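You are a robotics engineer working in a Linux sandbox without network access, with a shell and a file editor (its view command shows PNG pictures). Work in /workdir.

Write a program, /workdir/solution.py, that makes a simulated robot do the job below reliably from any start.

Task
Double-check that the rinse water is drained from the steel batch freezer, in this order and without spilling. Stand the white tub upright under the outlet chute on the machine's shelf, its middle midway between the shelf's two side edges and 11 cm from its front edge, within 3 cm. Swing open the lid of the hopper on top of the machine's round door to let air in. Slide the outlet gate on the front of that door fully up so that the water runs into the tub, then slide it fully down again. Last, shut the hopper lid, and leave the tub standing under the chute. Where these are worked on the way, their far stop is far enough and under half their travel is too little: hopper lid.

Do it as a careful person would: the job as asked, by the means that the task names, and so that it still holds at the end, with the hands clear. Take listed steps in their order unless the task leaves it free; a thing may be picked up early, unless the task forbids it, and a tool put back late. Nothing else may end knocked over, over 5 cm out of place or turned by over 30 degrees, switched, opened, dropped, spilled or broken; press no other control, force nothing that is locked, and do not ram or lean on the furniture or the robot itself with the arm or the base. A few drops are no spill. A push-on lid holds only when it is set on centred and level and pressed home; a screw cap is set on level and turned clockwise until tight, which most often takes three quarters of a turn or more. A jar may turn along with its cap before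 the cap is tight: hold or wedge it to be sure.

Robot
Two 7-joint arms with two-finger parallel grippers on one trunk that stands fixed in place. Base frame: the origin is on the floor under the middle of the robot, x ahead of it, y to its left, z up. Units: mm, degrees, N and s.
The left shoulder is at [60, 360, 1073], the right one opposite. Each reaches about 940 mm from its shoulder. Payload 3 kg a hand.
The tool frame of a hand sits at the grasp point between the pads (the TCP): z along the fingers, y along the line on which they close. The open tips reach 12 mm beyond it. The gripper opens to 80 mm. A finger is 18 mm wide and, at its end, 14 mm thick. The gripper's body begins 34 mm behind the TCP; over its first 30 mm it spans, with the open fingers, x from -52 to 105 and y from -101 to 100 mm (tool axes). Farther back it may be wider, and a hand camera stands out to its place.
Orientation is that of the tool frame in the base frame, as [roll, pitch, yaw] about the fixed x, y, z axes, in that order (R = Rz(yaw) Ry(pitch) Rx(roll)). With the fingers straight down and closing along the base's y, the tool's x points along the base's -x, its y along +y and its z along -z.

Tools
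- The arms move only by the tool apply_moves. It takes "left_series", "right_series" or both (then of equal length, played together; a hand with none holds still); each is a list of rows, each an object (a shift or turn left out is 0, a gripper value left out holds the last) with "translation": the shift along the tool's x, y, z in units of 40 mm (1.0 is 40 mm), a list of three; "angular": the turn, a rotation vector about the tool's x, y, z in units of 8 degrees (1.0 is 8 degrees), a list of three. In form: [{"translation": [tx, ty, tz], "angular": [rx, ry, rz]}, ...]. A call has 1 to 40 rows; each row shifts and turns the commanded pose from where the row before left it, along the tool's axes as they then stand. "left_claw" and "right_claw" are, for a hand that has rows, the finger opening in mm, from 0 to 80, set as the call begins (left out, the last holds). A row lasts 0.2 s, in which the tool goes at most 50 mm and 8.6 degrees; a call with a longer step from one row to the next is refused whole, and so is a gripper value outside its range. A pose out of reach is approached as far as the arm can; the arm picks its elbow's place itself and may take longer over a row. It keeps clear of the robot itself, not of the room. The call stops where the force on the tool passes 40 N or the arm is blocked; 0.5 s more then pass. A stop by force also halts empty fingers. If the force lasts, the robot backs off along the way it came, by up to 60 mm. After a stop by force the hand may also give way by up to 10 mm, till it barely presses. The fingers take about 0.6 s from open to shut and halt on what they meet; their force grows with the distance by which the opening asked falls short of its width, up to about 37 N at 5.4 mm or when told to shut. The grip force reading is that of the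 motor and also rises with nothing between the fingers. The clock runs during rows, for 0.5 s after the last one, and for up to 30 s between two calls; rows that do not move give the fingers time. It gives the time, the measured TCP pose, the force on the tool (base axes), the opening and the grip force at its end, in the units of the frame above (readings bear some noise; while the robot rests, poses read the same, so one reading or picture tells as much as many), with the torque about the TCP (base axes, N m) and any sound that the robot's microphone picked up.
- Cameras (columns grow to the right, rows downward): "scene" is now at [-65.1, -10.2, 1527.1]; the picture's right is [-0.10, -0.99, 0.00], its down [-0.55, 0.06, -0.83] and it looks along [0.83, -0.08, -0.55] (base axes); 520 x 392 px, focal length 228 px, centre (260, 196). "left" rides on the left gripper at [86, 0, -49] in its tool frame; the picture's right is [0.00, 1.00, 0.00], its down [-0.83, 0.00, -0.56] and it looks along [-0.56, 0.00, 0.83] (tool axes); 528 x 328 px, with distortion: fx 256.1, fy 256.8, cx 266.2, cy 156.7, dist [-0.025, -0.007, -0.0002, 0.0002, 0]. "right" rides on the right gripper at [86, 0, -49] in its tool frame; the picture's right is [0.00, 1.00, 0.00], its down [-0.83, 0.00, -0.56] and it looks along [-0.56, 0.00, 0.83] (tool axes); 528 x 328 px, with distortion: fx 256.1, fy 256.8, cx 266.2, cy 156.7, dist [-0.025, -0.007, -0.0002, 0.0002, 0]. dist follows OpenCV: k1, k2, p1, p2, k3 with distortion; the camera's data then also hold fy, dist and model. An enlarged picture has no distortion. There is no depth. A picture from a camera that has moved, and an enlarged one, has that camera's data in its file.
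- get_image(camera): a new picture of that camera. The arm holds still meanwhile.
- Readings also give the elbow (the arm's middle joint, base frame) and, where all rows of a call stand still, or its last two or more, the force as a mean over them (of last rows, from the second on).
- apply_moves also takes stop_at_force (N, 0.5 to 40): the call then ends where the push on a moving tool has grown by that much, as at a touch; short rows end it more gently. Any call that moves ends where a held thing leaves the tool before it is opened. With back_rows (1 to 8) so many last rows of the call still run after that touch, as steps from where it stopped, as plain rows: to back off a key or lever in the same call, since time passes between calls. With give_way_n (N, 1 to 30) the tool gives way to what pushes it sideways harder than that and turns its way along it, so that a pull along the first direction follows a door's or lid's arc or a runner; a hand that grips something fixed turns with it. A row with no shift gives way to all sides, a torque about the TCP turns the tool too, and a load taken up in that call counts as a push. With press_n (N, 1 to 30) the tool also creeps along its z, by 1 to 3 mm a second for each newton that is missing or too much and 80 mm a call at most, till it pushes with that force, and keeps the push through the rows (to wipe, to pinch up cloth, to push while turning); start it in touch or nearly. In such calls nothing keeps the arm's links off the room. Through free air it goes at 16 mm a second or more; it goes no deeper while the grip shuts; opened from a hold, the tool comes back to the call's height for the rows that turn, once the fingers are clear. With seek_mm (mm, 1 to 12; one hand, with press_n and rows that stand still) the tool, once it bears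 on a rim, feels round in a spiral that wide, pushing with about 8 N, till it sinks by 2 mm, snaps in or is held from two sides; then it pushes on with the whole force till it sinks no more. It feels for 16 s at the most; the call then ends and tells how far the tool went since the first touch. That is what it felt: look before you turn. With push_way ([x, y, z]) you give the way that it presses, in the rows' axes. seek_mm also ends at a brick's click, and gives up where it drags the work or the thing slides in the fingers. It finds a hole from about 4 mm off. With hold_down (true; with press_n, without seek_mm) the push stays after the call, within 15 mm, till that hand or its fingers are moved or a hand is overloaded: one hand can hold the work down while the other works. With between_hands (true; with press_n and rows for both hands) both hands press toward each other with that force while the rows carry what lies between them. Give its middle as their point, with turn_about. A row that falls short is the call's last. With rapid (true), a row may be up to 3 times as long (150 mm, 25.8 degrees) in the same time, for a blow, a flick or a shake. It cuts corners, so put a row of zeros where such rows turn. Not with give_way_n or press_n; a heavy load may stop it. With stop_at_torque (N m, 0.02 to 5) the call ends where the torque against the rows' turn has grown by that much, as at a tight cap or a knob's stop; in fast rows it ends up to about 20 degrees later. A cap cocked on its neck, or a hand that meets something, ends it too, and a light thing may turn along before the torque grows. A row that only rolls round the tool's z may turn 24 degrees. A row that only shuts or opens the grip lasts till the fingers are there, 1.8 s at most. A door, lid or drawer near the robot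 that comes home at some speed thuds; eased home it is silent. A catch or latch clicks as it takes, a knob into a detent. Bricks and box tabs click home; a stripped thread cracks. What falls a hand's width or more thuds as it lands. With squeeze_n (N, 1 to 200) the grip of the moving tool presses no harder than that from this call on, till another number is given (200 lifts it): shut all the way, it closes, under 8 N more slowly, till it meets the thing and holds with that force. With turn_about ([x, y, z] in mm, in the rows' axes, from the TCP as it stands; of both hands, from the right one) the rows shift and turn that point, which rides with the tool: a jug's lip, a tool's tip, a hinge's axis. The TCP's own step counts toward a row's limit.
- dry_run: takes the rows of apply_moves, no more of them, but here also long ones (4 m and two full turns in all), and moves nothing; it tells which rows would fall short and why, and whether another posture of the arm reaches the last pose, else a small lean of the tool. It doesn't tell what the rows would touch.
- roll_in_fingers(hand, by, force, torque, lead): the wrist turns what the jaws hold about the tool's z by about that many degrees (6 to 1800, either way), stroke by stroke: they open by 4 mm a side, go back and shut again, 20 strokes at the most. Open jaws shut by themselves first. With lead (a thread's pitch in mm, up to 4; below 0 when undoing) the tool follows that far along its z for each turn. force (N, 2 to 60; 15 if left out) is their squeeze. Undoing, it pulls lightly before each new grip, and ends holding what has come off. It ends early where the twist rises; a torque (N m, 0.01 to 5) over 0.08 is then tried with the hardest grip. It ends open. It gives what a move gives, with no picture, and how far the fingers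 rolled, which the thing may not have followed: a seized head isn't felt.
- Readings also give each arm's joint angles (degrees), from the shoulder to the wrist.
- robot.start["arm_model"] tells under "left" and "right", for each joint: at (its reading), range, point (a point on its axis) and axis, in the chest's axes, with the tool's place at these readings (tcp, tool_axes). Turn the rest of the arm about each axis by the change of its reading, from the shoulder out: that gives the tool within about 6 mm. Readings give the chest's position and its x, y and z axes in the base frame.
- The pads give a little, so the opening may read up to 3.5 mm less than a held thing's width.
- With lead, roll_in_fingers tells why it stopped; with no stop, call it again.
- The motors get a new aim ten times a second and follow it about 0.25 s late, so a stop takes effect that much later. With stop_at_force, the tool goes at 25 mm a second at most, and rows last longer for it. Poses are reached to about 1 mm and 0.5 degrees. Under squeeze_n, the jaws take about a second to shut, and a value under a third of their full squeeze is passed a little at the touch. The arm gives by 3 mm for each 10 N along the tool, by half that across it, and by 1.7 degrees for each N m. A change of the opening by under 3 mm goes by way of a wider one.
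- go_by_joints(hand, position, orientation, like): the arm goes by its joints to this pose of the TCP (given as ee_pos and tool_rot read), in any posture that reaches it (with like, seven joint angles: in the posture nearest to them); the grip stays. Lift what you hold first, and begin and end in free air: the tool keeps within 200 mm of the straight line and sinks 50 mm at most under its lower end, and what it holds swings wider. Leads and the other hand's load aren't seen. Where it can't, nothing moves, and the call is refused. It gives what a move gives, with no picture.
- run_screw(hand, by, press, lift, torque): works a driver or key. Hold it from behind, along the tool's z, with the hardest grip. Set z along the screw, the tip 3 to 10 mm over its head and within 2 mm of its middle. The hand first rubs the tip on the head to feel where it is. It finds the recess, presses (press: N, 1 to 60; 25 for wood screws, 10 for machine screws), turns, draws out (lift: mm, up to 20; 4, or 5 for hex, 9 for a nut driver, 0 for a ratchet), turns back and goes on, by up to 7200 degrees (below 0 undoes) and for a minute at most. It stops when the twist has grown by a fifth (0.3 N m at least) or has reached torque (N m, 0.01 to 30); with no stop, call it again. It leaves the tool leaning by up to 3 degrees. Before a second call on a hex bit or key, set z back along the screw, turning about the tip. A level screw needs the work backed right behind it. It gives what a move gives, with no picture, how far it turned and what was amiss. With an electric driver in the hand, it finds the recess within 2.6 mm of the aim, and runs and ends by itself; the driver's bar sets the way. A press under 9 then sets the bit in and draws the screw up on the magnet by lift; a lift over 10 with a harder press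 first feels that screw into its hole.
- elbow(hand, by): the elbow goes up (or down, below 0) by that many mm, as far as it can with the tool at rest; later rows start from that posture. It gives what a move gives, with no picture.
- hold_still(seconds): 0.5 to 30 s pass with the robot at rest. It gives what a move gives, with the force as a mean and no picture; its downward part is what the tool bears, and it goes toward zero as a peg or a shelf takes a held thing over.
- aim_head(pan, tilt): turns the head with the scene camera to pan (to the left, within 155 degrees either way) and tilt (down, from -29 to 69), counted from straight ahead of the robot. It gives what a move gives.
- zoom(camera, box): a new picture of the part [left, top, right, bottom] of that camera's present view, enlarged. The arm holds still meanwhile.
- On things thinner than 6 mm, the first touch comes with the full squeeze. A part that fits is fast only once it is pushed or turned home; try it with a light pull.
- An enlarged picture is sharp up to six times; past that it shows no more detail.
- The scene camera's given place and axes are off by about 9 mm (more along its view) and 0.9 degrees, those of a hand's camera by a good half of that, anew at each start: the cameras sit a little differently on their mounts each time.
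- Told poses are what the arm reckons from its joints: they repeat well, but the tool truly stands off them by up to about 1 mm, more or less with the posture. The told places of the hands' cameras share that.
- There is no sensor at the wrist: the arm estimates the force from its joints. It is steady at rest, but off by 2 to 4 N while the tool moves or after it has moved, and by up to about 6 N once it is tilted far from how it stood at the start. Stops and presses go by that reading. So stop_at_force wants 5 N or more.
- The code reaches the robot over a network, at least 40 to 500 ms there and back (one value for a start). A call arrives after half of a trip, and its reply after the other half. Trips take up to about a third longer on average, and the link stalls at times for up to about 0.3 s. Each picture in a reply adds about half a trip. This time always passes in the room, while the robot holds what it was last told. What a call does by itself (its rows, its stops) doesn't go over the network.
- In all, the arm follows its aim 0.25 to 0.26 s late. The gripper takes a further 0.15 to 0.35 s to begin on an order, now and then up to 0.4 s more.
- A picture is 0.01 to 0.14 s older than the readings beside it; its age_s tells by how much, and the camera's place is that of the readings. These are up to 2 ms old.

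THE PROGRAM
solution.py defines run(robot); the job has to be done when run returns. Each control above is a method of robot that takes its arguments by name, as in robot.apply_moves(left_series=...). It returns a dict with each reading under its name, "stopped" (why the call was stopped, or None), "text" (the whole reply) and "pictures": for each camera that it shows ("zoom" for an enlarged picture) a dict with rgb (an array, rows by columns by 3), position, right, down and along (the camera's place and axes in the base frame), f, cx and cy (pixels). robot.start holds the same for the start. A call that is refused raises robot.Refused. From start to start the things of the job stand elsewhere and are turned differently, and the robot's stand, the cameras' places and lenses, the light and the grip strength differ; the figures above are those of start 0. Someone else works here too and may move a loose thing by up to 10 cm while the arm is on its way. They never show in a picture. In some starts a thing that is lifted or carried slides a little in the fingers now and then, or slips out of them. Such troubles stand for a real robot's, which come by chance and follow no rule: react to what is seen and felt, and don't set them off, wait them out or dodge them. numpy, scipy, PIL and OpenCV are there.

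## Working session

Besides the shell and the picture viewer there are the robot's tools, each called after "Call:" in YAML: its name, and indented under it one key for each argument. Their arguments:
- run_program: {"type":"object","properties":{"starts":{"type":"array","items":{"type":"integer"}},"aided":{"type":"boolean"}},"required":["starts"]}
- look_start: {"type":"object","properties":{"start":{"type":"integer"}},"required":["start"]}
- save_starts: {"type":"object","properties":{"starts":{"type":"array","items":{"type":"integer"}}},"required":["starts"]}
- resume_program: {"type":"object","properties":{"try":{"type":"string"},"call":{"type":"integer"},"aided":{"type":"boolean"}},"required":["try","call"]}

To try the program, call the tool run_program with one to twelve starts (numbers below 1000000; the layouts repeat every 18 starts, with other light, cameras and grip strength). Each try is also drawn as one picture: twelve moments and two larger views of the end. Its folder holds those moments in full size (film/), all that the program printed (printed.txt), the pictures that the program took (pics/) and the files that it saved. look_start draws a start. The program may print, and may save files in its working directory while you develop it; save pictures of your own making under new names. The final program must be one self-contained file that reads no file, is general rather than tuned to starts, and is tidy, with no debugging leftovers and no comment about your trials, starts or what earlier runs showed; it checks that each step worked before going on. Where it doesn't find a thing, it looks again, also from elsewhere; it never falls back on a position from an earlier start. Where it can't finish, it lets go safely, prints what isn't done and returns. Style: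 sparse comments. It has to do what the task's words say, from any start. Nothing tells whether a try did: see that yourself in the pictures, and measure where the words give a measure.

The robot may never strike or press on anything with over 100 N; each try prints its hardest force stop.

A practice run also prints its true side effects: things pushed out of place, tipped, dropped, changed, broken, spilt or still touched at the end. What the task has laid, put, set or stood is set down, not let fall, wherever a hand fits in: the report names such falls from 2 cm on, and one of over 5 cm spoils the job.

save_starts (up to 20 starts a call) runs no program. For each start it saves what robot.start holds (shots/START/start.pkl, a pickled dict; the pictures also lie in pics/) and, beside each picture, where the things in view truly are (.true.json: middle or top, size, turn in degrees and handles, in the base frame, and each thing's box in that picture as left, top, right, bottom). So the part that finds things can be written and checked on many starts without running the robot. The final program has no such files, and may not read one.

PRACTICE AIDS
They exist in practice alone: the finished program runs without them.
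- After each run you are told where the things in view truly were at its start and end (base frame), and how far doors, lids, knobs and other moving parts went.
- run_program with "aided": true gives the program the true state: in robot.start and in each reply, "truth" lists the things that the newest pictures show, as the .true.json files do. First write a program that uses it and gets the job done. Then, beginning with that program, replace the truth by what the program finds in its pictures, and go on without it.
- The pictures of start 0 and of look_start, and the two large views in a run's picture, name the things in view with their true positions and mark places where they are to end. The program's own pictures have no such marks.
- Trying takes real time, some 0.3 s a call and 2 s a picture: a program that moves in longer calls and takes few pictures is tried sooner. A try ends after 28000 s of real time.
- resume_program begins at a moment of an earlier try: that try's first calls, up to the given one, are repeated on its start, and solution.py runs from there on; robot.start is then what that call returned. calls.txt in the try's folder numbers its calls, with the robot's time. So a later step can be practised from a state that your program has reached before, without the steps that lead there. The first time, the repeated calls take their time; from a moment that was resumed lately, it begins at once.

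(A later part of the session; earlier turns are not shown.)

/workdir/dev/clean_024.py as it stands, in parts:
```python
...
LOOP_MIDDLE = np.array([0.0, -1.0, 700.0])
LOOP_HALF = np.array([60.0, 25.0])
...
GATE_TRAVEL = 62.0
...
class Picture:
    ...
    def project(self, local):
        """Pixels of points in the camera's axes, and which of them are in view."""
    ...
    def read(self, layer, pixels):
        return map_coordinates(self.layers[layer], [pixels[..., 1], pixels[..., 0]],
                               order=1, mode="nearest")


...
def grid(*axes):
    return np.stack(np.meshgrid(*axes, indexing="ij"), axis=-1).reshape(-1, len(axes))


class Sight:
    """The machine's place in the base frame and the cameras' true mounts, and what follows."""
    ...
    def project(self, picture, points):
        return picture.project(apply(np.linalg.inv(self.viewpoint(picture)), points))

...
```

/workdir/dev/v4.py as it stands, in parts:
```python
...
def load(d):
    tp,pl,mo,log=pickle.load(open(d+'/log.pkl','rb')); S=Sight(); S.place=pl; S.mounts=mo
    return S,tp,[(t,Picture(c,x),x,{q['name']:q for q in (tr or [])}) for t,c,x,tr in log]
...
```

```bash
cd /workdir && for s in 113 114 110; do echo == $s; grep -n "drain" runs/025_start$s/trace.txt | sed -e 's/q\[[^]]*\]//' -e 's/\[(array.*//' | cut -c1-230; done
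```

```text
== 113
66:118.6 drain/gate_height r [   0.8 -127.6  759.2] F[-2.1 -1.4  1.7] w80.2    [('hopper', 102.0), ('outlet', -0.0), ('barrel', 0.0)] 
67:119.8 drain/gate_height/look hold_still 
68:   pic13 drain/gate_height/look right [('hopper', 102.0), ('outlet', -0.0), ('barrel', 0.0)] 
69:   pic14 drain/check_tub/tub_offset/zoom scene [('hopper', 102.0), ('outlet', -0.0), ('barrel', 0.0)] 
70:125.6 drain/work_gate r [   0.7 -127.4  759.2] F[-2.8 -1.3  2.7] w30.4    [('hopper', 102.0), ('outlet', -0.0), ('barrel', 0.0)] 
71:127.7 drain/work_gate r [ 61.6 -54.1 723.4] F[-0.6 -1.7  0.6] w30.4    [('hopper', 102.0), ('outlet', -0.0), ('barrel', 0.0)] 
72:131.0 drain/work_gate r [ 60.7   0.  698.7] F[-1.7 -1.3  0.1] w30.4    [('hopper', 102.0), ('outlet', -0.0), ('barrel', 0.0)] 
73:133.1 drain/work_gate/set_claw r [ 59.7   0.3 698.7] F[-2.5 -1.   3.1] w8.7    [('hopper', 102.0), ('outlet', -0.0), ('barrel', 0.0)] 
74:   pic15 drain/work_gate/tub_offset/zoom scene [('hopper', 102.0), ('outlet', -0.0), ('barrel', 0.0)] 
75:136.6 drain/work_gate/slide_gate r [ 60.1   0.  753.3] F[ -2.2   0.8 -11.4] w8.7    [('hopper', 102.0), ('outlet', 54.8), ('barrel', 0.1)] 
76:137.9 drain/work_gate/slide_gate r [ 60.   -0.1 755.8] F[ -3.   -0.1 -13.2] w8.7    [('hopper', 102.0), ('outlet', 57.2), ('barrel', 0.1)] 
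77:139.2 drain/work_gate/slide_gate r [ 60.1  -0.1 758. ] F[ -4.6   0.4 -14.3] w8.7    [('hopper', 102.0), ('outlet', 59.2), ('barrel', 0.1)] 
78:140.5 drain/work_gate/slide_gate r [ 60.   -0.  760.1] F[ -3.6  -0.8 -14.4] w8.7    [('hopper', 102.0), ('outlet', 61.3), ('barrel', 0.2)] 
79:141.8 drain/work_gate/slide_gate r [ 60.2  -0.1 760.8] F[ -3.5   0.6 -19.3] w8.7    [('hopper', 102.0), ('outlet', 62.0), ('barrel', 0.2)] 
80:143.1 drain/work_gate/slide_gate r [ 60.2  -0.1 760.9] F[ -4.6  -0.9 -27.3] w8.7    [('hopper', 102.0), ('outlet', 62.0), ('barrel', 0.2)] 
81:144.2 drain/work_gate/slide_gate r [ 60.2  -0.1 760.9] F[ -4.4   0.1 -14.6] w8.7    [('hopper', 102.0), ('outlet', 62.0), ('barrel', 0.2)] 
82:154.9 drain/work_gate/wait_for_water hold_still 
83:   pic16 drain/work_gate/wait_for_water/zoom scene [('hopper', 102.0), ('outlet', 62.0), ('barrel', 0.3)] 
84:158.9 drain/work_gate/wait_for_water hold_still 
85:   pic17 drain/work_gate/wait_for_water/zoom scene [('hopper', 102.0), ('outlet', 62.0), ('barrel', 0.3)] 
86:163.0 drain/work_gate/wait_for_water hold_still 
87:   pic18 drain/work_gate/wait_for_water/zoom scene [('hopper', 102.0), ('outlet', 62.0), ('barrel', 0.4)] 
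88:166.5 drain/work_gate/slide_gate r [ 60.9  -1.2 711.2] F[-5.1 -3.4  5. ] w8.7    [('hopper', 102.0), ('outlet', 11.5), ('barrel', 0.4)] 
89:167.8 drain/work_gate/slide_gate r [ 60.9  -1.2 708.8] F[-4.5  0.2  4.3] w8.7    [('hopper', 102.0), ('outlet', 8.9), ('barrel', 0.4)] 
90:169.1 drain/work_gate/slide_gate r [ 60.7  -1.3 706.7] F[-3.1 -4.1  4.1] w8.7    [('hopper', 102.0), ('outlet', 7.1), ('barrel', 0.4)] 
91:170.4 drain/work_gate/slide_gate r [ 61.   -1.1 704.4] F[-5.7 -1.6  2.8] w8.7    [('hopper', 102.0), ('outlet', 4.9), ('barrel', 0.4)] 
92:171.7 drain/work_gate/slide_gate r [ 61.   -1.2 702. ] F[-5.8 -2.3  4.9] w8.7    [('hopper', 102.0), ('outlet', 2.6), ('barrel', 0.4)] 
93:173.0 drain/work_gate/slide_gate r [ 61.   -1.2 700.7] F[-4.1 -3.3  4.1] w8.7    [('hopper', 102.0), ('outlet', 1.4), ('barrel', 0.4)] 
94:174.3 drain/work_gate/slide_gate r [ 60.7  -0.9 699.4] F[-3.4 -2.5  5.4] w8.7    [('hopper', 102.0), ('outlet', -0.0), ('barrel', 0.4)] 
95:175.6 drain/work_gate/slide_gate r [ 60.8  -0.8 699.3] F[-3.1 -4.2 13.3] w8.7    [('hopper', 102.0), ('outlet', -0.0), ('barrel', 0.5)] 
96:176.9 drain/work_gate/slide_gate r [ 60.8  -0.8 699.3] F[-4.3 -0.6 19.4] w9.1    [('hopper', 102.0), ('outlet', -0.0), ('barrel', 0.5)] 
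97:177.8 drain/work_gate/slide_gate r [ 60.8  -0.8 699.2] F[-3.5 -2.1 11. ] w8.7    [('hopper', 102.0), ('outlet', -0.0), ('barrel', 0.5)] 
98:181.2 drain/work_gate/set_claw r [ 61.1  -1.8 701.6] F[-1.3  0.1 -0.6] w29.6    [('hopper', 102.0), ('outlet', 3.8), ('barrel', 0.7)] 
99:182.9 drain/work_gate r [ 60.5 -54.  714.7] F[-0.9  2.1 -0.9] w29.6    [('hopper', 102.0), ('outlet', 3.8), ('barrel', 0.7)] 
100:184.7 drain/gate_height r [   0.7 -128.7  758.3] F[-2.   0.1 -1.2] w79.4    [('hopper', 102.0), ('outlet', 3.8), ('barrel', 0.7)] 
101:185.9 drain/gate_height/look hold_still 
102:   pic19 drain/gate_height/look right [('hopper', 102.0), ('outlet', 3.8), ('barrel', 0.7)] 
== 114
66:110.0 drain/gate_height r [   1.6 -130.9  760.5] F[-4.  -2.  -0.8] w80.0    [('hopper', 102.0), ('outlet', -0.0), ('barrel', 0.1)] 
67:111.0 drain/gate_height/look hold_still 
68:   pic13 drain/gate_height/look right [('hopper', 102.0), ('outlet', -0.0), ('barrel', 0.1)] 
69:   pic14 drain/check_tub/tub_offset/zoom scene [('hopper', 102.0), ('outlet', -0.0), ('barrel', 0.1)] 
70:115.4 drain/work_gate r [   1.6 -130.9  759.9] F[-2.5 -3.3 -1.8] w31.9    [('hopper', 102.0), ('outlet', -0.0), ('barrel', 0.1)] 
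71:117.1 drain/work_gate r [ 61.4 -56.2 726. ] F[-2.8 -2.8 -1.1] w29.6    [('hopper', 102.0), ('outlet', -0.0), ('barrel', 0.1)] 
72:120.0 drain/work_gate r [ 61.9  -2.2 700.5] F[-2.5 -4.5 -2.5] w29.6    [('hopper', 102.0), ('outlet', -0.0), ('barrel', 0.1)] 
73:122.0 drain/work_gate/set_claw r [ 60.2  -1.7 700.1] F[-5.2 -4.9 -0.8] w9.0    [('hopper', 102.0), ('outlet', -0.0), ('barrel', 0.1)] 
74:   pic15 drain/work_gate/tub_offset/zoom scene [('hopper', 102.0), ('outlet', -0.0), ('barrel', 0.1)] 
75:125.2 drain/work_gate/slide_gate r [ 60.4  -2.2 754.5] F[ -2.9  -1.5 -15.2] w9.0    [('hopper', 102.0), ('outlet', 54.3), ('barrel', 0.3)] 
76:126.4 drain/work_gate/slide_gate r [ 60.4  -2.  757.5] F[ -4.2  -0.5 -16.1] w9.0    [('hopper', 102.0), ('outlet', 57.2), ('barrel', 0.3)] 
77:127.6 drain/work_gate/slide_gate r [ 60.4  -2.1 758.5] F[ -5.2  -1.1 -16.5] w9.0    [('hopper', 102.0), ('outlet', 58.3), ('barrel', 0.3)] 
78:128.8 drain/work_gate/slide_gate r [ 60.5  -2.2 761.1] F[ -3.3  -1.6 -14.5] w9.0    [('hopper', 102.0), ('outlet', 60.9), ('barrel', 0.3)] 
79:129.9 drain/work_gate/slide_gate r [ 60.5  -2.2 762.5] F[ -3.7  -0.9 -18.2] w9.0    [('hopper', 102.0), ('outlet', 62.0), ('barrel', 0.3)] 
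80:131.1 drain/work_gate/slide_gate r [ 60.5  -2.2 762.6] F[ -4.6  -1.5 -23.3] w9.0    [('hopper', 102.0), ('outlet', 62.0), ('barrel', 0.4)] 
81:132.2 drain/work_gate/slide_gate r [ 60.5  -2.2 762.6] F[ -4.7  -2.1 -16. ] w9.0    [('hopper', 102.0), ('outlet', 62.0), ('barrel', 0.4)] 
82:142.7 drain/work_gate/wait_for_water hold_still 
83:   pic16 drain/work_gate/wait_for_water/zoom scene [('hopper', 102.0), ('outlet', 62.0), ('barrel', 0.5)] 
84:146.4 drain/work_gate/wait_for_water hold_still 
85:   pic17 drain/work_gate/wait_for_water/zoom scene [('hopper', 102.0), ('outlet', 62.0), ('barrel', 0.5)] 
86:150.2 drain/work_gate/wait_for_water hold_still 
87:   pic18 drain/work_gate/wait_for_water/zoom scene [('hopper', 102.0), ('outlet', 62.0), ('barrel', 0.6)] 
88:153.3 drain/work_gate/slide_gate r [ 61.4  -3.  712.2] F[-4.9 -3.6  3.3] w9.1    [('hopper', 102.0), ('outlet', 11.1), ('barrel', 0.6)] 
89:154.5 drain/work_gate/slide_gate r [ 61.6  -3.2 710.4] F[-5.7 -5.   1.7] w9.1    [('hopper', 102.0), ('outlet', 9.2), ('barrel', 0.6)] 
90:155.7 drain/work_gate/slide_gate r [ 61.2  -3.1 708.9] F[-5.6 -3.   3.1] w9.1    [('hopper', 102.0), ('outlet', 7.7), ('barrel', 0.6)] 
91:156.9 drain/work_gate/slide_gate r [ 61.3  -2.9 706.8] F[-4.  -4.7  2.1] w9.1    [('hopper', 102.0), ('outlet', 5.6), ('barrel', 0.6)] 
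92:158.1 drain/work_gate/slide_gate r [ 61.4  -2.9 704.3] F[-6.7 -6.7  3.1] w9.1    [('hopper', 102.0), ('outlet', 3.2), ('barrel', 0.6)] 
93:159.2 drain/work_gate/slide_gate r [ 61.4  -2.9 701.7] F[-6.  -6.2  2.1] w9.0   ['thud'] [('hopper', 102.0), ('outlet', 0.8), ('barrel', 0.7)] 
94:160.4 drain/work_gate/slide_gate r [ 61.6  -2.9 700.9] F[-6.3 -4.3  3.4] w9.0    [('hopper', 102.0), ('outlet', -0.0), ('barrel', 0.7)] 
95:161.6 drain/work_gate/slide_gate r [ 61.6  -2.9 700.8] F[-6.6 -2.7  9.2] w9.0    [('hopper', 102.0), ('outlet', -0.0), ('barrel', 0.7)] 
96:162.8 drain/work_gate/slide_gate r [ 61.7  -2.8 700.7] F[-7.8 -5.4 15.8] w9.0    [('hopper', 102.0), ('outlet', -0.0), ('barrel', 0.7)] 
97:163.5 drain/work_gate/slide_gate r [ 61.7  -2.8 700.7] F[-8.2 -4.5 10.8] w9.0    [('hopper', 102.0), ('outlet', -0.0), ('barrel', 0.7)] 
98:166.8 drain/work_gate/set_claw r [ 62.1  -3.4 701.6] F[-1.6 -2.6 -1.2] w29.9    [('hopper', 102.0), ('outlet', 2.1), ('barrel', 0.8)] 
99:168.3 drain/work_gate r [ 61.6 -56.1 718. ] F[-1.9 -3.2 -1.7] w29.9    [('hopper', 102.0), ('outlet', 2.1), ('barrel', 0.8)] 
100:170.0 drain/gate_height r [   1.6 -131.6  759.1] F[-2.5 -2.2 -1.5] w79.8    [('hopper', 102.0), ('outlet', 2.1), ('barrel', 0.8)] 
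101:171.1 drain/gate_height/look hold_still 
102:   pic19 drain/gate_height/look right [('hopper', 102.0), ('outlet', 2.1), ('barrel', 0.8)] 
== 110
66:109.5 drain/gate_height r [  -1.1 -131.1  760.7] F[-0.1 -2.6  2.7] w80.0    [('hopper', 102.0), ('outlet', -0.0), ('barrel', 0.0)] 
67:110.5 drain/gate_height/look hold_still 
68:   pic13 drain/gate_height/look right [('hopper', 102.0), ('outlet', -0.0), ('barrel', 0.0)] 
69:   pic14 drain/check_tub/tub_offset/zoom scene [('hopper', 102.0), ('outlet', -0.0), ('barrel', 0.0)] 
70:114.0 drain/work_gate r [  -1.1 -130.9  760.7] F[ 0.4 -1.7  1.5] w32.0    [('hopper', 102.0), ('outlet', -0.0), ('barrel', 0.0)] 
71:115.6 drain/work_gate r [ 58.5 -56.3 726.6] F[ 0.  -2.1  0.8] w30.1    [('hopper', 102.0), ('outlet', -0.0), ('barrel', 0.0)] 
72:118.6 drain/work_gate r [ 59.   -1.8 700.6] F[-0.4 -1.1  2.1] w30.1    [('hopper', 102.0), ('outlet', -0.0), ('barrel', 0.0)] 
73:120.6 drain/work_gate/set_claw r [ 59.2  -1.9 700.7] F[ 1.3 -0.2  2. ] w9.1    [('hopper', 102.0), ('outlet', -0.0), ('barrel', -0.0)] 
74:   pic15 drain/work_gate/tub_offset/zoom scene [('hopper', 102.0), ('outlet', -0.0), ('barrel', -0.0)] 
75:123.7 drain/work_gate/slide_gate r [ 59.1  -1.8 756. ] F[  1.7   1.4 -11. ] w9.1    [('hopper', 102.0), ('outlet', 55.1), ('barrel', 0.0)] 
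76:124.9 drain/work_gate/slide_gate r [ 59.3  -1.8 758.4] F[  1.7   0.8 -10.6] w9.1    [('hopper', 102.0), ('outlet', 57.5), ('barrel', 0.0)] 
77:126.0 drain/work_gate/slide_gate r [ 59.2  -1.7 760.2] F[  0.8  -0.4 -12. ] w9.1    [('hopper', 102.0), ('outlet', 59.2), ('barrel', 0.0)] 
78:127.2 drain/work_gate/slide_gate r [ 59.   -1.9 763. ] F[  0.4   1.  -13.5] w9.1    [('hopper', 102.0), ('outlet', 61.8), ('barrel', 0.0)] 
79:128.3 drain/work_gate/slide_gate r [ 59.   -1.9 763.2] F[  0.6   1.  -16.1] w9.1    [('hopper', 102.0), ('outlet', 62.0), ('barrel', 0.0)] 
80:129.1 drain/work_gate/slide_gate r [ 59.   -1.9 763.2] F[  0.7   1.3 -10.7] w9.1    [('hopper', 102.0), ('outlet', 62.0), ('barrel', 0.0)] 
81:139.7 drain/work_gate/wait_for_water hold_still 
82:   pic16 drain/work_gate/wait_for_water/zoom scene [('hopper', 102.0), ('outlet', 62.0), ('barrel', 0.0)] 
83:143.4 drain/work_gate/wait_for_water hold_still 
84:   pic17 drain/work_gate/wait_for_water/zoom scene [('hopper', 102.0), ('outlet', 62.0), ('barrel', 0.0)] 
85:147.1 drain/work_gate/wait_for_water hold_still 
86:   pic18 drain/work_gate/wait_for_water/zoom scene [('hopper', 102.0), ('outlet', 62.0), ('barrel', 0.0)] 
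87:150.2 drain/work_gate/slide_gate r [ 59.3  -2.7 711.2] F[0.9 1.1 7.7] w9.3    [('hopper', 102.0), ('outlet', 9.7), ('barrel', 0.1)] 
88:151.3 drain/work_gate/slide_gate r [ 59.3  -2.7 709.3] F[1.1 1.1 8. ] w9.3    [('hopper', 102.0), ('outlet', 7.8), ('barrel', 0.1)] 
89:152.5 drain/work_gate/slide_gate r [ 59.2  -2.7 707.6] F[-0.4  1.4  6.2] w9.3    [('hopper', 102.0), ('outlet', 6.2), ('barrel', 0.1)] 
90:153.7 drain/work_gate/slide_gate r [ 59.5  -2.8 705.4] F[0.4 1.3 6.9] w9.3    [('hopper', 102.0), ('outlet', 3.7), ('barrel', 0.1)] 
91:154.8 drain/work_gate/slide_gate r [ 59.4  -2.7 703.1] F[-0.1  1.6  6.6] w9.3    [('hopper', 102.0), ('outlet', 1.5), ('barrel', 0.1)] 
92:156.0 drain/work_gate/slide_gate r [ 59.4  -2.9 701.5] F[0.2 1.6 8.9] w9.3    [('hopper', 102.0), ('outlet', -0.0), ('barrel', 0.1)] 
93:157.2 drain/work_gate/slide_gate r [ 59.4  -2.9 701.5] F[ 1.1  1.2 13.1] w9.3    [('hopper', 102.0), ('outlet', -0.0), ('barrel', 0.1)] 
94:158.3 drain/work_gate/slide_gate r [ 59.4  -2.9 701.5] F[ 0.8  0.4 18.4] w9.3    [('hopper', 102.0), ('outlet', -0.0), ('barrel', 0.1)] 
95:159.5 drain/work_gate/slide_gate r [ 59.4  -2.9 701.3] F[ 0.4  1.1 23.7] w9.3    [('hopper', 102.0), ('outlet', -0.0), ('barrel', 0.1)] 
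96:160.5 drain/work_gate/slide_gate r [ 59.4  -2.9 701.3] F[ 1.6  1.9 14.9] w9.3    [('hopper', 102.0), ('outlet', -0.0), ('barrel', 0.1)] 
97:163.1 drain/work_gate/set_claw r [ 59.4  -2.9 701.4] F[-0.3 -1.6  1.2] w30.1    [('hopper', 102.0), ('outlet', 0.0), ('barrel', 0.1)] 
98:164.7 drain/work_gate r [ 59.  -56.1 718. ] F[ 0.4 -1.6  0.7] w30.1    [('hopper', 102.0), ('outlet', 0.0), ('barrel', 0.1)] 
99:166.3 drain/gate_height r [  -1.3 -131.4  760.4] F[ 0.6 -1.9  1.1] w79.7    [('hopper', 102.0), ('outlet', 0.0), ('barrel', 0.1)] 
100:167.4 drain/gate_height/look hold_still 
101:   pic19 drain/gate_height/look right [('hopper', 102.0), ('outlet', 0.0), ('barrel', 0.1)] 
```

```bash
cd /workdir && sed -n 92,104p runs/025_start113/calls.txt; sed -n 92,104p runs/025_start114/calls.txt; cat > solution.py <<'EOF'
import numpy as np
def show(tag, r):
    tr = {t['name']: t for t in r.get('truth', [])}
    print(tag, r['clock'], r['right_ee_pos'], r['right_tool_rot'], r['right_force'], r.get('right_torque'), r['right_width'], r['right_grip_force'], tr.get('outlet gate', {}).get('now'), r['stopped'])
def run(robot):
    show('start', robot.start)
    r = robot.hold_still(seconds=0.5); show('hold', r)
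    r = robot.apply_moves(right_series=[{}]*5, right_claw=30); show('open', r)
    print(r['text'][:1500])
EOF
```

```text
92 171.7 s apply_moves
93 173.0 s apply_moves
94 174.3 s apply_moves
95 175.6 s apply_moves
96 176.9 s apply_moves
97 177.8 s apply_moves
98 181.2 s apply_moves
99 182.9 s apply_moves
100 184.7 s apply_moves
101 185.9 s hold_still
102 186.1 s get_image
103 188.6 s apply_moves
104 189.8 s hold_still
92 158.1 s apply_moves
93 159.2 s apply_moves
94 160.4 s apply_moves
95 161.6 s apply_moves
96 162.8 s apply_moves
97 163.5 s apply_moves
98 166.8 s apply_moves
99 168.3 s apply_moves
100 170.0 s apply_moves
101 171.1 s hold_still
102 171.2 s get_image
103 172.7 s apply_moves
104 173.8 s hold_still
```

Call:
resume_program:
  try: "025_start113"
  call: 97
  aided: true

```text
start 113: the program ran to its end; ended at 183 s after 2 calls; force stops 0; side effects: none; picture: runs/026_start113/film.png
truly, at the start (base frame, mm): short white ice cream tub middle [624.0, 11.0, 638.0], turned 55.0 degrees; batch freezer shelf top [624.0, -37.0, 530.0], turned -45.0 degrees; hopper lid middle [677.0, 15.0, 1340.0], turned to -0.0 degrees (shut 0.0, open 102.0); outlet gate middle [670.0, 8.0, 1074.0], slid to -0.0 (shut 0.0, open 62.0); blue pack of wipes middle [692.0, 334.0, 1439.0], turned -35.0 degrees; upper left door latch middle [643.0, 154.0, 1229.0], turned to -0.0 degrees (shut 0.0, open 110.0); model ice cream cone middle [717.0, 206.0, 1450.0], turned -45.0 degrees; upper right door latch middle [815.0, -19.0, 1229.0], turned to 0.0 degrees (shut 0.0, open 110.0); lower left door latch middle [643.0, 154.0, 985.0], turned to -0.0 degrees (shut 0.0, open 110.0)
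truly, at the end (base frame, mm): short white ice cream tub middle [591.0, -70.0, 638.0], turned 56.0 degrees; batch freezer shelf top [624.0, -37.0, 530.0], turned -45.0 degrees; hopper lid middle [734.0, 72.0, 1407.0], turned to 102.0 degrees (shut 0.0, open 102.0); outlet gate middle [669.0, 6.0, 1078.0], slid to 3.8 (shut 0.0, open 62.0); upper right door latch middle [815.0, -19.0, 1229.0], turned to 0.0 degrees (shut 0.0, open 110.0); cold key middle [597.0, 244.0, 1300.0], slid to -0.0 (shut 0.0, open 2.0); faster key middle [597.0, 244.0, 1319.0], slid to -0.0 (shut 0.0, open 2.0); barrel door middle [726.0, 56.0, 1098.0], turned to 0.7 degrees (shut 0.0, open 100.0); temperature key middle [611.0, 230.0, 1300.0], slid to -0.0 (shut 0.0, open 2.0); slower key middle [611.0, 230.0, 1319.0], slid to -0.0 (shut 0.0, open 2.0); upper left door latch middle [643.0, 154.0, 1229.0], turned to -0.0 degrees (shut 0.0, open 110.0); blue pack of wipes middle [692.0, 334.0, 1439.0], turned -35.0 degrees; model ice cream cone middle [717.0, 206.0, 1450.0], turned -45.0 degrees; lower left door latch middle [643.0, 154.0, 985.0], turned to -0.0 degrees (shut 0.0, open 110.0)
truly, parts that move: hopper lid turns from 0 (shut) to 102 (open) degrees: -0 at the start, -0 to 102 on the way, 102 at the end; outlet gate slides from 0 (shut) to 62 (open) mm: -0 at the start, -0 to 62 on the way, 3.8 at the end; upper left door latch turns from 0 (shut) to 110 (open) degrees: -0 at the start, -0 to -0 on the way, -0 at the end; upper right door latch turns from 0 (shut) to 110 (open) degrees: 0 at the start, 0 to 0 on the way, 0 at the end; lower left door latch turns from 0 (shut) to 110 (open) degrees: -0 at the start, -0 to -0 on the way, -0 at the end; barrel door turns from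 0 (shut) to 100 (open) degrees: 0 at the start, 0 to 0.7 on the way, 0.7 at the end; lower right door latch turns from 0 (shut) to 110 (open) degrees: 0 at the start, 0 to 0 on the way, 0 at the end; cold key slides from 0 (shut) to 2 (open) mm: -0 at the start, -0 to -0 on the way, -0 at the end
start 177.8 [666.3, -81.2, 1229.1] [177.2, 65.4, -137.5] [-4.0, 1.0, 11.0] [0.28, 0.88, 0.12] 8.7 43.6 -0.0 None
hold 179.0 [666.4, -81.2, 1229.0] [177.2, 65.3, -137.6] [-3.9, 1.9, 9.7] [0.22, 1.14, 0.25] 8.7 44.0 -0.0 None
open 182.7 [666.5, -81.8, 1231.2] [174.6, 65.3, -139.8] [0.7, 1.6, 0.4] [-0.45, 0.31, 0.16] 29.6 0.0 3.8 None
clock: 182.7
left_ee_pos: [451.8, 359.6, 1306.9]
left_tool_rot: [179.9, 0.1, 180.0]
left_force: [-0.4, 1.7, 0.7]
left_mean force: [-0.05, 1.15, 0.49]
left_torque: [-0.22, 0.04, -0.01]
left_width: 80.2
left_grip_force: 0.1
left_joint angles: [5.2, -27.1, -3.6, 111.1, -1.7, 95.9, 1.8]
left_elbow: [-10.1, 371.8, 1392.0]
right_ee_pos: [666.5, -81.8, 1231.2]
right_tool_rot: [174.6, 65.3, -139.8]
right_force: [0.7, 1.6, 0.4]
right_mean force: [-1.06, 1.89, -1.99]
right_torque: [-0.45, 0.31, 0.16]
right_width: 29.6
right_grip_force: 0.0
right_joint angles: [113.1, -17.6, -79.2, 118.1, 55.1, 3.7, -73.1]
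right_elbow: [166.0, -402.0, 1378.8]
right joints allow a turn about the tool's z of: [200.0, -230.0]
chest position: [-0.2, 0.0, 1073.0]
chest axes: [[1.0, 0.0, 0.0], [0.0, 1.0, 0.0], [0.0, 0.0, 1.0]]
head pan, tilt: [2.8, 34.9]
```

```bash
cd /workdir && cat > dev/exp_head.py <<'EOF'
import numpy as np
from scipy.spatial.transform import Rotation
def show(tag, r):
    tr = {t['name']: t for t in r.get('truth', [])}
    print(tag, r['clock'], r['right_ee_pos'], r['right_tool_rot'], r['right_force'], r.get('right_torque'), r['right_width'], r['right_grip_force'], tr.get('outlet gate', {}).get('now'), r['stopped'], r['right_joint angles'])
def rows(r, shift, n):
    R = Rotation.from_euler('xyz', r['right_tool_rot'], degrees=True).as_matrix()
    return [{'translation': (R.T @ np.array(shift, float) / n / 40).tolist()}] * n
EOF
cp dev/exp_head.py solution.py; cat >> solution.py <<'EOF'
def run(robot):
    r = robot.start; show('start', r)
    r = robot.apply_moves(right_series=[{}]*5); show('still rows, no claw', r)
    r = robot.apply_moves(right_series=rows(r, [0,0,-0.3], 1), right_claw=30); show('open in a moving row', r)
    for i in range(3):
        r = robot.hold_still(seconds=0.5); show('hold', r)
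EOF
```

```text
(no output)
```

Call:
resume_program:
  try: "025_start113"
  call: 97
  aided: true

```text
start 113: the program ran to its end; ended at 186 s after 5 calls; force stops 0; side effects: none; picture: runs/027_start113/film.png
truly, at the start (base frame, mm): short white ice cream tub middle [624.0, 11.0, 638.0], turned 55.0 degrees; batch freezer shelf top [624.0, -37.0, 530.0], turned -45.0 degrees; hopper lid middle [677.0, 15.0, 1340.0], turned to -0.0 degrees (shut 0.0, open 102.0); outlet gate middle [670.0, 8.0, 1074.0], slid to -0.0 (shut 0.0, open 62.0); blue pack of wipes middle [692.0, 334.0, 1439.0], turned -35.0 degrees; upper left door latch middle [643.0, 154.0, 1229.0], turned to -0.0 degrees (shut 0.0, open 110.0); model ice cream cone middle [717.0, 206.0, 1450.0], turned -45.0 degrees; upper right door latch middle [815.0, -19.0, 1229.0], turned to 0.0 degrees (shut 0.0, open 110.0); lower left door latch middle [643.0, 154.0, 985.0], turned to -0.0 degrees (shut 0.0, open 110.0)
truly, at the end (base frame, mm): short white ice cream tub middle [591.0, -70.0, 638.0], turned 56.0 degrees; hopper lid middle [734.0, 72.0, 1407.0], turned to 102.0 degrees (shut 0.0, open 102.0); outlet gate middle [669.0, 6.0, 1074.0], slid to -0.0 (shut 0.0, open 62.0); upper right door latch middle [815.0, -19.0, 1229.0], turned to 0.0 degrees (shut 0.0, open 110.0); faster key middle [597.0, 244.0, 1319.0], slid to -0.0 (shut 0.0, open 2.0); green start key middle [597.0, 244.0, 1282.0], slid to -0.0 (shut 0.0, open 2.0); barrel door middle [726.0, 57.0, 1098.0], turned to 0.7 degrees (shut 0.0, open 100.0); slower key middle [611.0, 230.0, 1319.0], slid to -0.0 (shut 0.0, open 2.0); red stop key middle [611.0, 230.0, 1282.0], slid to -0.0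 (shut 0.0, open 2.0); upper left door latch middle [643.0, 154.0, 1229.0], turned to -0.0 degrees (shut 0.0, open 110.0); blue pack of wipes middle [692.0, 334.0, 1439.0], turned -35.0 degrees; lower left door latch middle [643.0, 154.0, 985.0], turned to -0.0 degrees (shut 0.0, open 110.0); model ice cream cone middle [717.0, 206.0, 1450.0], turned -45.0 degrees
truly, parts that move: hopper lid turns from 0 (shut) to 102 (open) degrees: -0 at the start, -0 to 102 on the way, 102 at the end; outlet gate slides from 0 (shut) to 62 (open) mm: -0 at the start, -0 to -0 on the way, -0 at the end; upper left door latch turns from 0 (shut) to 110 (open) degrees: -0 at the start, -0 to -0 on the way, -0 at the end; upper right door latch turns from 0 (shut) to 110 (open) degrees: 0 at the start, 0 to 0 on the way, 0 at the end; lower left door latch turns from 0 (shut) to 110 (open) degrees: -0 at the start, -0 to -0 on the way, -0 at the end; cold key slides from 0 (shut) to 2 (open) mm: -0 at the start, -0 to -0 on the way, -0 at the end; faster key slides from 0 (shut) to 2 (open) mm: -0 at the start, -0 to -0 on the way, -0 at the end; barrel door turns from 0 (shut) to 100 (open) degrees: 0.5 at the start, 0.5 to 0.7 on the way, 0.7 at the end
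start 177.8 [666.3, -81.2, 1229.1] [177.2, 65.4, -137.5] [-4.0, 1.0, 11.0] [0.28, 0.88, 0.12] 8.7 43.6 -0.0 None [114.0, -17.6, -79.9, 118.2, 54.9, 2.8, -73.8]
still rows, no claw 179.5 [666.4, -81.2, 1229.0] [177.2, 65.3, -137.6] [-4.2, -0.5, 11.3] [0.36, 0.79, 0.22] 8.7 44.0 -0.0 None [114.0, -17.5, -79.9, 118.2, 54.9, 2.9, -73.7]
open in a moving row 182.1 [666.5, -79.7, 1219.5] [179.7, 64.8, -135.3] [0.8, -0.6, 1.4] [-0.33, 0.41, 0.3] 29.6 0.0 -0.0 None [116.3, -17.8, -81.8, 118.7, 54.8, 1.6, -74.8]
hold 183.3 [666.2, -79.5, 1219.1] [179.7, 64.7, -135.3] [1.5, 0.5, 0.4] [-0.3, 0.34, 0.28] 29.6 0.1 -0.0 None [116.2, -17.7, -81.8, 118.8, 54.8, 1.6, -74.8]
hold 184.5 [666.2, -79.5, 1219.1] [179.7, 64.7, -135.3] [0.8, 0.3, 0.1] [-0.29, 0.29, 0.25] 29.6 0.1 -0.0 None [116.2, -17.7, -81.8, 118.8, 54.8, 1.6, -74.8]
hold 185.7 [666.2, -79.5, 1219.1] [179.7, 64.7, -135.3] [0.9, 0.5, -0.1] [-0.29, 0.29, 0.25] 29.6 0.2 -0.0 None [116.2, -17.7, -81.8, 118.8, 54.8, 1.6, -74.8]
```

```bash
cd /workdir && cat dev/mk.sh dev/ed.py; cat > dev/gh.py <<'EOF'
import sys, glob, pickle, numpy as np
exec(open('dev/clean_024.py').read())
def raw(S, picture, step):
    heights = np.arange(-6, GATE_TRAVEL + 7, step)
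    offsets = grid(heights, [-LOOP_HALF[1], LOOP_HALF[1]], [-1, 2.5, 6], np.arange(-44, 45, 2.0))
    points = LOOP_MIDDLE + np.column_stack([offsets[:, 3], 0 * offsets[:, 0], offsets[:, :3].sum(axis=1)])
    light = picture.read("white", S.project(picture, points)[0]).reshape(len(heights), 2, 3, -1)
    glint = (light[:, :, 1] - light[:, :, ::2].max(axis=2)) / (light.mean(axis=2) + 10)
    scores = np.median(glint, axis=2).min(axis=1)
    return heights[scores.argmax()], round(float(scores.max()), 2)
for d in sorted(glob.glob('runs/0[2-9]*/log.pkl')):
    tp, place, mounts, log = pickle.load(open(d, 'rb'))
    S = Sight(); S.place, S.mounts = place, mounts
    out = []
    for tag, c, pic, tr in log:
        if 'gate_height' in tag:
            t = {t['name']: t for t in tr or []}
            out.append((raw(S, Picture(c, pic), 0.25), t.get('outlet gate', {}).get('now'), t.get('barrel door', {}).get('now')))
    if len(out) > 1: print(d.split('/')[1], [(float(o[0][0]), o[0][1], o[1], o[2]) for o in out], 'diff err', [round(float(o[0][0] - out[0][0][0] - (o[1] or 0)), 2) for o in out[1:]])
EOF
python3 dev/gh.py
```

```text
#!/bin/bash
cd /workdir; cat src/a_model.py src/b_vision.py src/c_things.py src/d_hand.py src/e_job.py "$@" > solution.py; python3 -c "import solution"
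def sub(path, old, new):
    s=open(path).read(); assert s.count(old)==1,(path,old[:50],s.count(old)); open(path,'w').write(s.replace(old,new))
def between(path, a, b, new):
    s=open(path).read(); i=s.index(a); j=s.index(b,i); open(path,'w').write(s[:i]+new+s[j:])
A,B,C,D,J='src/a_model.py','src/b_vision.py','src/c_things.py','src/d_hand.py','src/e_job.py'
021_start10 [(-1.0, 0.62, -0.0, 0.0), (-1.0, 0.52, 0.0, 0.2)] diff err [0.0]
021_start11 [(-0.25, 0.67, -0.0, 0.0), (0.0, 0.65, 0.0, 0.1)] diff err [0.25]
021_start13 [(-0.25, 0.59, -0.0, 0.0), (0.0, 0.57, 0.0, 0.3)] diff err [0.25]
021_start7 [(-0.5, 0.54, -0.0, 0.0), (-0.5, 0.46, 0.0, 0.4)] diff err [0.0]
022_start15 [(0.0, 0.63, -0.0, 0.0), (0.25, 0.62, 0.0, 0.4)] diff err [0.25]
022_start17 [(-0.5, 0.65, -0.0, 0.0), (-0.25, 0.72, 0.0, 0.5)] diff err [0.25]
022_start19 [(0.0, 0.62, -0.0, 0.0), (1.25, 0.59, 1.6, 0.6)] diff err [-0.35]
022_start21 [(0.0, 0.48, -0.0, 0.0), (0.25, 0.49, -0.0, 0.5)] diff err [0.25]
022_start26 [(-0.75, 0.59, -0.0, -0.0), (-0.5, 0.53, -0.0, 0.5)] diff err [0.25]
022_start32 [(0.0, 0.57, -0.0, 0.0), (0.0, 0.65, -0.0, 0.0)] diff err [0.0]
023_start20 [(0.0, 1.04, -0.0, 0.5), (23.75, 0.98, 23.3, 0.6), (63.5, 0.37, 62.0, 0.8), (0.0, 0.94, -0.0, 0.8)] diff err [0.45, 1.5, 0.0]
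023_start28 [(-0.25, 0.51, -0.0, 0.0), (21.5, 0.56, 21.9, 0.0), (63.0, 0.34, 62.0, 0.3), (-1.0, 0.56, -0.0, 0.2)] diff err [-0.15, 1.25, -0.75]
023_start29 [(0.0, 0.68, -0.0, 0.0), (27.25, 0.64, 26.3, 0.2), (63.25, 0.35, 62.0, 0.2), (0.25, 0.67, -0.0, 0.1)] diff err [0.95, 1.25, 0.25]
025_start110 [(-0.5, 0.63, -0.0, 0.0), (-0.5, 0.63, 0.0, 0.1)] diff err [0.0]
025_start113 [(0.0, 0.59, -0.0, 0.0), (4.25, 0.62, 3.8, 0.7)] diff err [0.45]
025_start114 [(-0.25, 0.62, -0.0, 0.1), (1.75, 0.56, 2.1, 0.8)] diff err [-0.1]
```

```bash
cd /workdir && awk '{d=$2-p; p=$2; printf "%s:%s(%.1f) ", $1, $4, d} END{print ""}' runs/024_start114/calls.txt | sed 's/apply_moves/M/g; s/hold_still/h/g; s/get_image/I/g; s/dry_run/d/g'; echo; awk '{d=$2-p; p=$2; printf "%s:%s(%.1f) ", $1, $4, d} END{print ""}' runs/024_start110/calls.txt | sed 's/apply_moves/M/g; s/hold_still/h/g; s/get_image/I/g; s/dry_run/d/g'; ls runs/024_start114/pics | head -60 | tr '\n' ' '
```

```text
1:aim_head(3.6) 2:h(1.1) 3:I(0.1) 4:M(1.2) 5:d(0.1) 6:M(3.8) 7:h(1.0) 8:I(0.1) 9:d(0.7) 10:M(2.4) 11:h(1.0) 12:I(0.3) 13:d(0.1) 14:M(2.6) 15:h(1.0) 16:I(0.1) 17:d(0.2) 18:M(2.4) 19:h(1.1) 20:I(0.0) 21:M(3.0) 22:M(1.9) 23:h(1.1) 24:I(0.1) 25:M(1.5) 26:h(1.1) 27:I(0.0) 28:M(2.7) 29:M(6.4) 30:M(1.1) 31:M(1.8) 32:M(1.2) 33:h(1.1) 34:I(0.0) 35:M(1.7) 36:h(1.1) 37:I(0.1) 38:M(2.6) 39:M(2.6) 40:M(1.1) 41:M(3.2) 42:M(1.6) 43:M(2.4) 44:M(1.8) 45:M(1.3) 46:h(1.1) 47:I(0.1) 48:M(2.1) 49:M(2.2) 50:h(1.1) 51:I(0.1) 52:zoom(0.1) 53:d(0.2) 54:M(1.5) 55:M(1.1) 56:M(3.2) 57:M(2.9) 58:M(8.6) 59:M(8.6) 60:M(2.4) 61:M(1.6) 62:M(2.5) 63:M(1.5) 64:h(1.0) 65:I(0.1) 66:M(2.2) 67:h(1.1) 68:I(0.1) 69:zoom(0.1) 70:M(4.1) 71:M(1.6) 72:M(3.0) 73:M(1.1) 74:zoom(0.1) 75:M(3.1) 76:M(1.2) 77:M(1.2) 78:M(1.2) 79:M(1.1) 80:M(1.2) 81:M(1.2) 82:M(1.2) 83:M(1.6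) 84:M(1.2) 85:M(1.1) 86:h(10.6) 87:zoom(0.0) 88:h(3.7) 89:zoom(0.1) 90:h(3.6) 91:zoom(0.1) 92:M(2.6) 93:M(1.9) 94:M(1.1) 95:M(1.2) 96:M(1.2) 97:M(1.2) 98:M(1.1) 99:M(1.2) 100:M(1.2) 101:M(1.2) 102:M(1.2) 103:M(1.2) 104:M(1.1) 105:M(1.2) 106:M(1.2) 107:M(1.1) 108:M(1.2) 109:M(1.2) 110:M(1.2) 111:M(1.2) 112:M(1.2) 113:M(0.7) 114:M(2.4) 115:M(1.6) 116:M(1.2) 117:h(1.1) 118:I(0.1) 119:M(1.4) 120:h(1.1) 121:I(0.1) 122:M(1.5) 123:M(2.5) 124:M(3.4) 125:M(3.7) 126:M(8.7) 127:M(8.6) 128:M(1.8) 129:M(1.5) 130:M(1.0) 131:M(1.1) 132:h(1.1) 133:I(0.1) 134:M(2.9) 135:M(0.7) 136:zoom(0.1) 

1:aim_head(3.9) 2:h(1.1) 3:I(0.1) 4:M(1.2) 5:d(0.0) 6:M(3.8) 7:h(1.1) 8:I(0.1) 9:d(0.8) 10:M(2.4) 11:h(1.0) 12:I(0.1) 13:d(0.1) 14:M(2.5) 15:h(1.1) 16:I(0.1) 17:d(0.1) 18:M(2.4) 19:h(1.0) 20:I(0.1) 21:M(2.7) 22:M(2.0) 23:h(1.1) 24:I(0.0) 25:M(1.7) 26:h(1.1) 27:I(0.0) 28:M(2.4) 29:M(8.6) 30:M(1.2) 31:M(1.7) 32:M(1.2) 33:h(1.1) 34:I(0.0) 35:M(2.5) 36:h(1.1) 37:I(0.0) 38:M(2.6) 39:M(2.6) 40:M(1.1) 41:M(2.4) 42:M(1.5) 43:M(3.2) 44:M(1.7) 45:M(1.5) 46:h(1.0) 47:I(0.1) 48:M(2.3) 49:h(1.1) 50:I(0.0) 51:M(2.4) 52:M(6.1) 53:M(1.2) 54:M(1.8) 55:M(1.3) 56:h(1.1) 57:I(0.1) 58:M(1.5) 59:h(1.0) 60:I(0.1) 61:M(2.6) 62:M(2.4) 63:M(1.1) 64:M(1.8) 65:M(1.6) 66:M(2.3) 67:M(1.8) 68:M(1.4) 69:h(1.0) 70:I(0.1) 71:M(2.4) 72:M(2.1) 73:h(1.1) 74:I(0.0) 75:zoom(0.2) 76:d(0.2) 77:M(1.4) 78:M(1.0) 79:M(3.1) 80:M(2.8) 81:M(8.6) 82:M(8.5) 83:M(2.4) 84:M(1.6) 85:M(2.5) 86:M(1.7) 87:h(1.1) 88:I(0.0) 89:M(1.4) 90:h(1.1) 91:I(0.1) 92:zoom(0.1) 93:M(3.2) 94:M(1.7) 95:M(3.0) 96:M(1.9) 97:zoom(0.1) 98:M(3.1) 99:M(1.1) 100:M(1.2) 101:M(1.2) 102:M(1.1) 103:M(0.8) 104:h(10.5) 105:zoom(0.1) 106:h(3.6) 107:zoom(0.1) 108:h(3.6) 109:zoom(0.1) 110:M(3.0) 111:M(1.2) 112:M(1.1) 113:M(1.2) 114:M(1.2) 115:M(1.1) 116:M(1.4) 117:M(1.1) 118:M(1.2) 119:M(1.2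) 120:M(0.7) 121:M(3.3) 122:M(1.5) 123:M(1.3) 124:h(1.1) 125:I(0.0) 126:M(1.5) 127:h(1.0) 128:I(0.1) 129:M(1.5) 130:M(2.0) 131:M(3.3) 132:M(2.7) 133:M(8.6) 134:M(8.8) 135:M(1.9) 136:M(1.6) 137:M(1.1) 138:M(1.7) 139:h(1.1) 140:I(0.1) 141:M(2.8) 142:M(1.5) 143:zoom(0.0) 
000_left.json 000_left.png 000_right.json 000_right.png 000_scene.json 000_scene.png 003_scene.json 003_scene.png 009_right.json 009_right.png 014_right.json 014_right.png 018_right.json 018_right.png 023_right.json 023_right.png 028_right.json 028_right.png 031_right.json 031_right.png 041_right.json 041_right.png 044_right.json 044_right.png 057_right.json 057_right.png 062_right.json 062_right.png 063_zoom.json 063_zoom.png 080_right.json 080_right.png 084_right.json 084_right.png 085_zoom.json 085_zoom.png 091_zoom.json 091_zoom.png 107_zoom.json 107_zoom.png 109_zoom.json 109_zoom.png 111_zoom.json 111_zoom.png 142_right.json 142_right.png 145_right.json 145_right.png 160_right.json 160_right.png 163_zoom.json 163_zoom.png 
```

View /workdir/runs/024_start114/film.png

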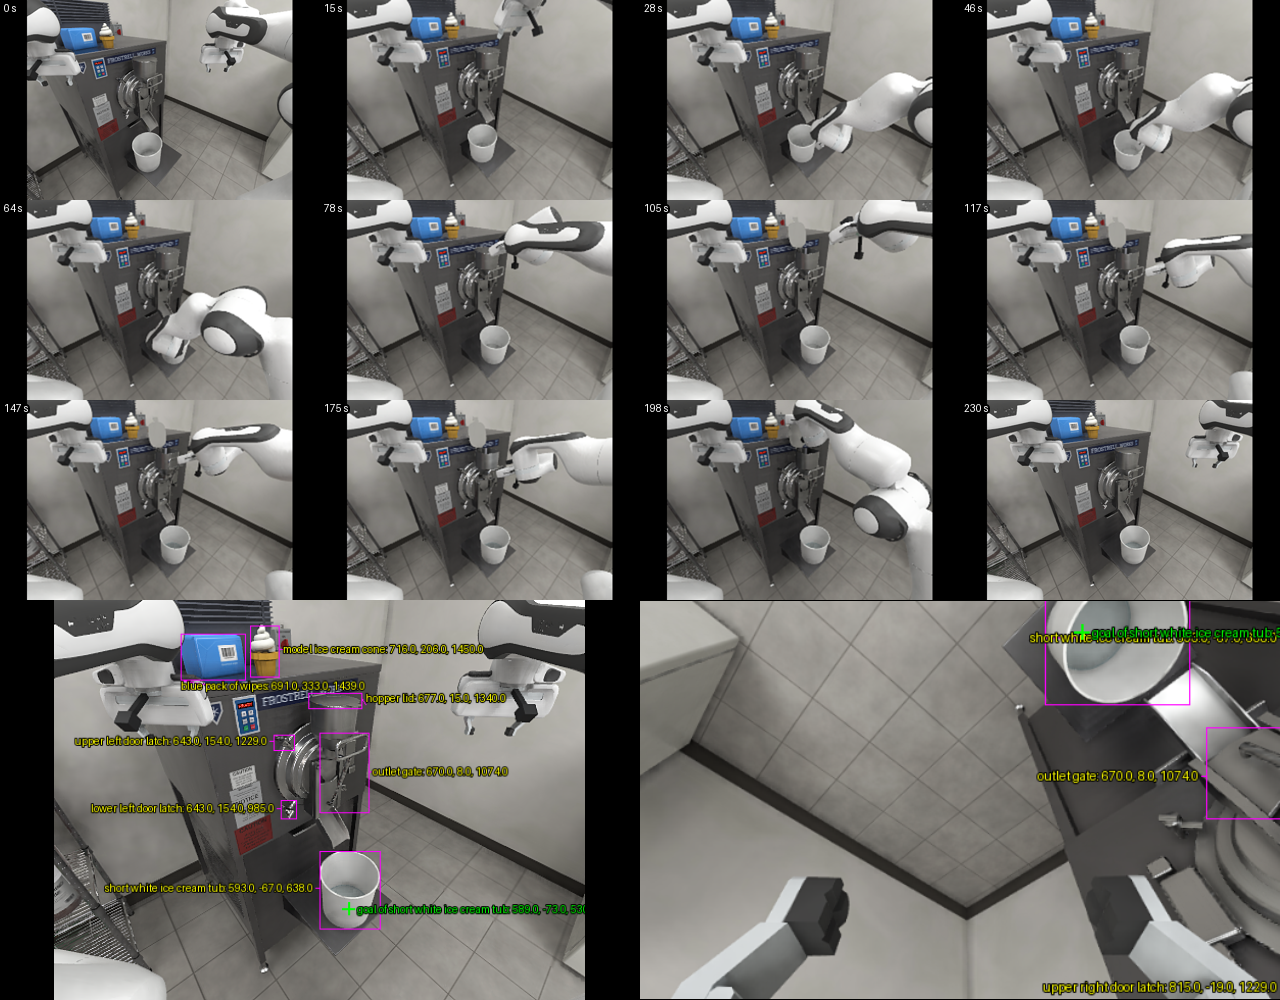

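```bash
cd /workdir && cp dev/exp_head.py solution.py; cat >> solution.py <<'EOF'
def run(robot):
    r = robot.start; show('start', r)
    print([l for l in r['text'].split('\n') if not l.startswith(('left_', 'chest', 'head'))])
    r = robot.hold_still(seconds=0.5); show('hold', r)
EOF
```

```text
(no output)
```

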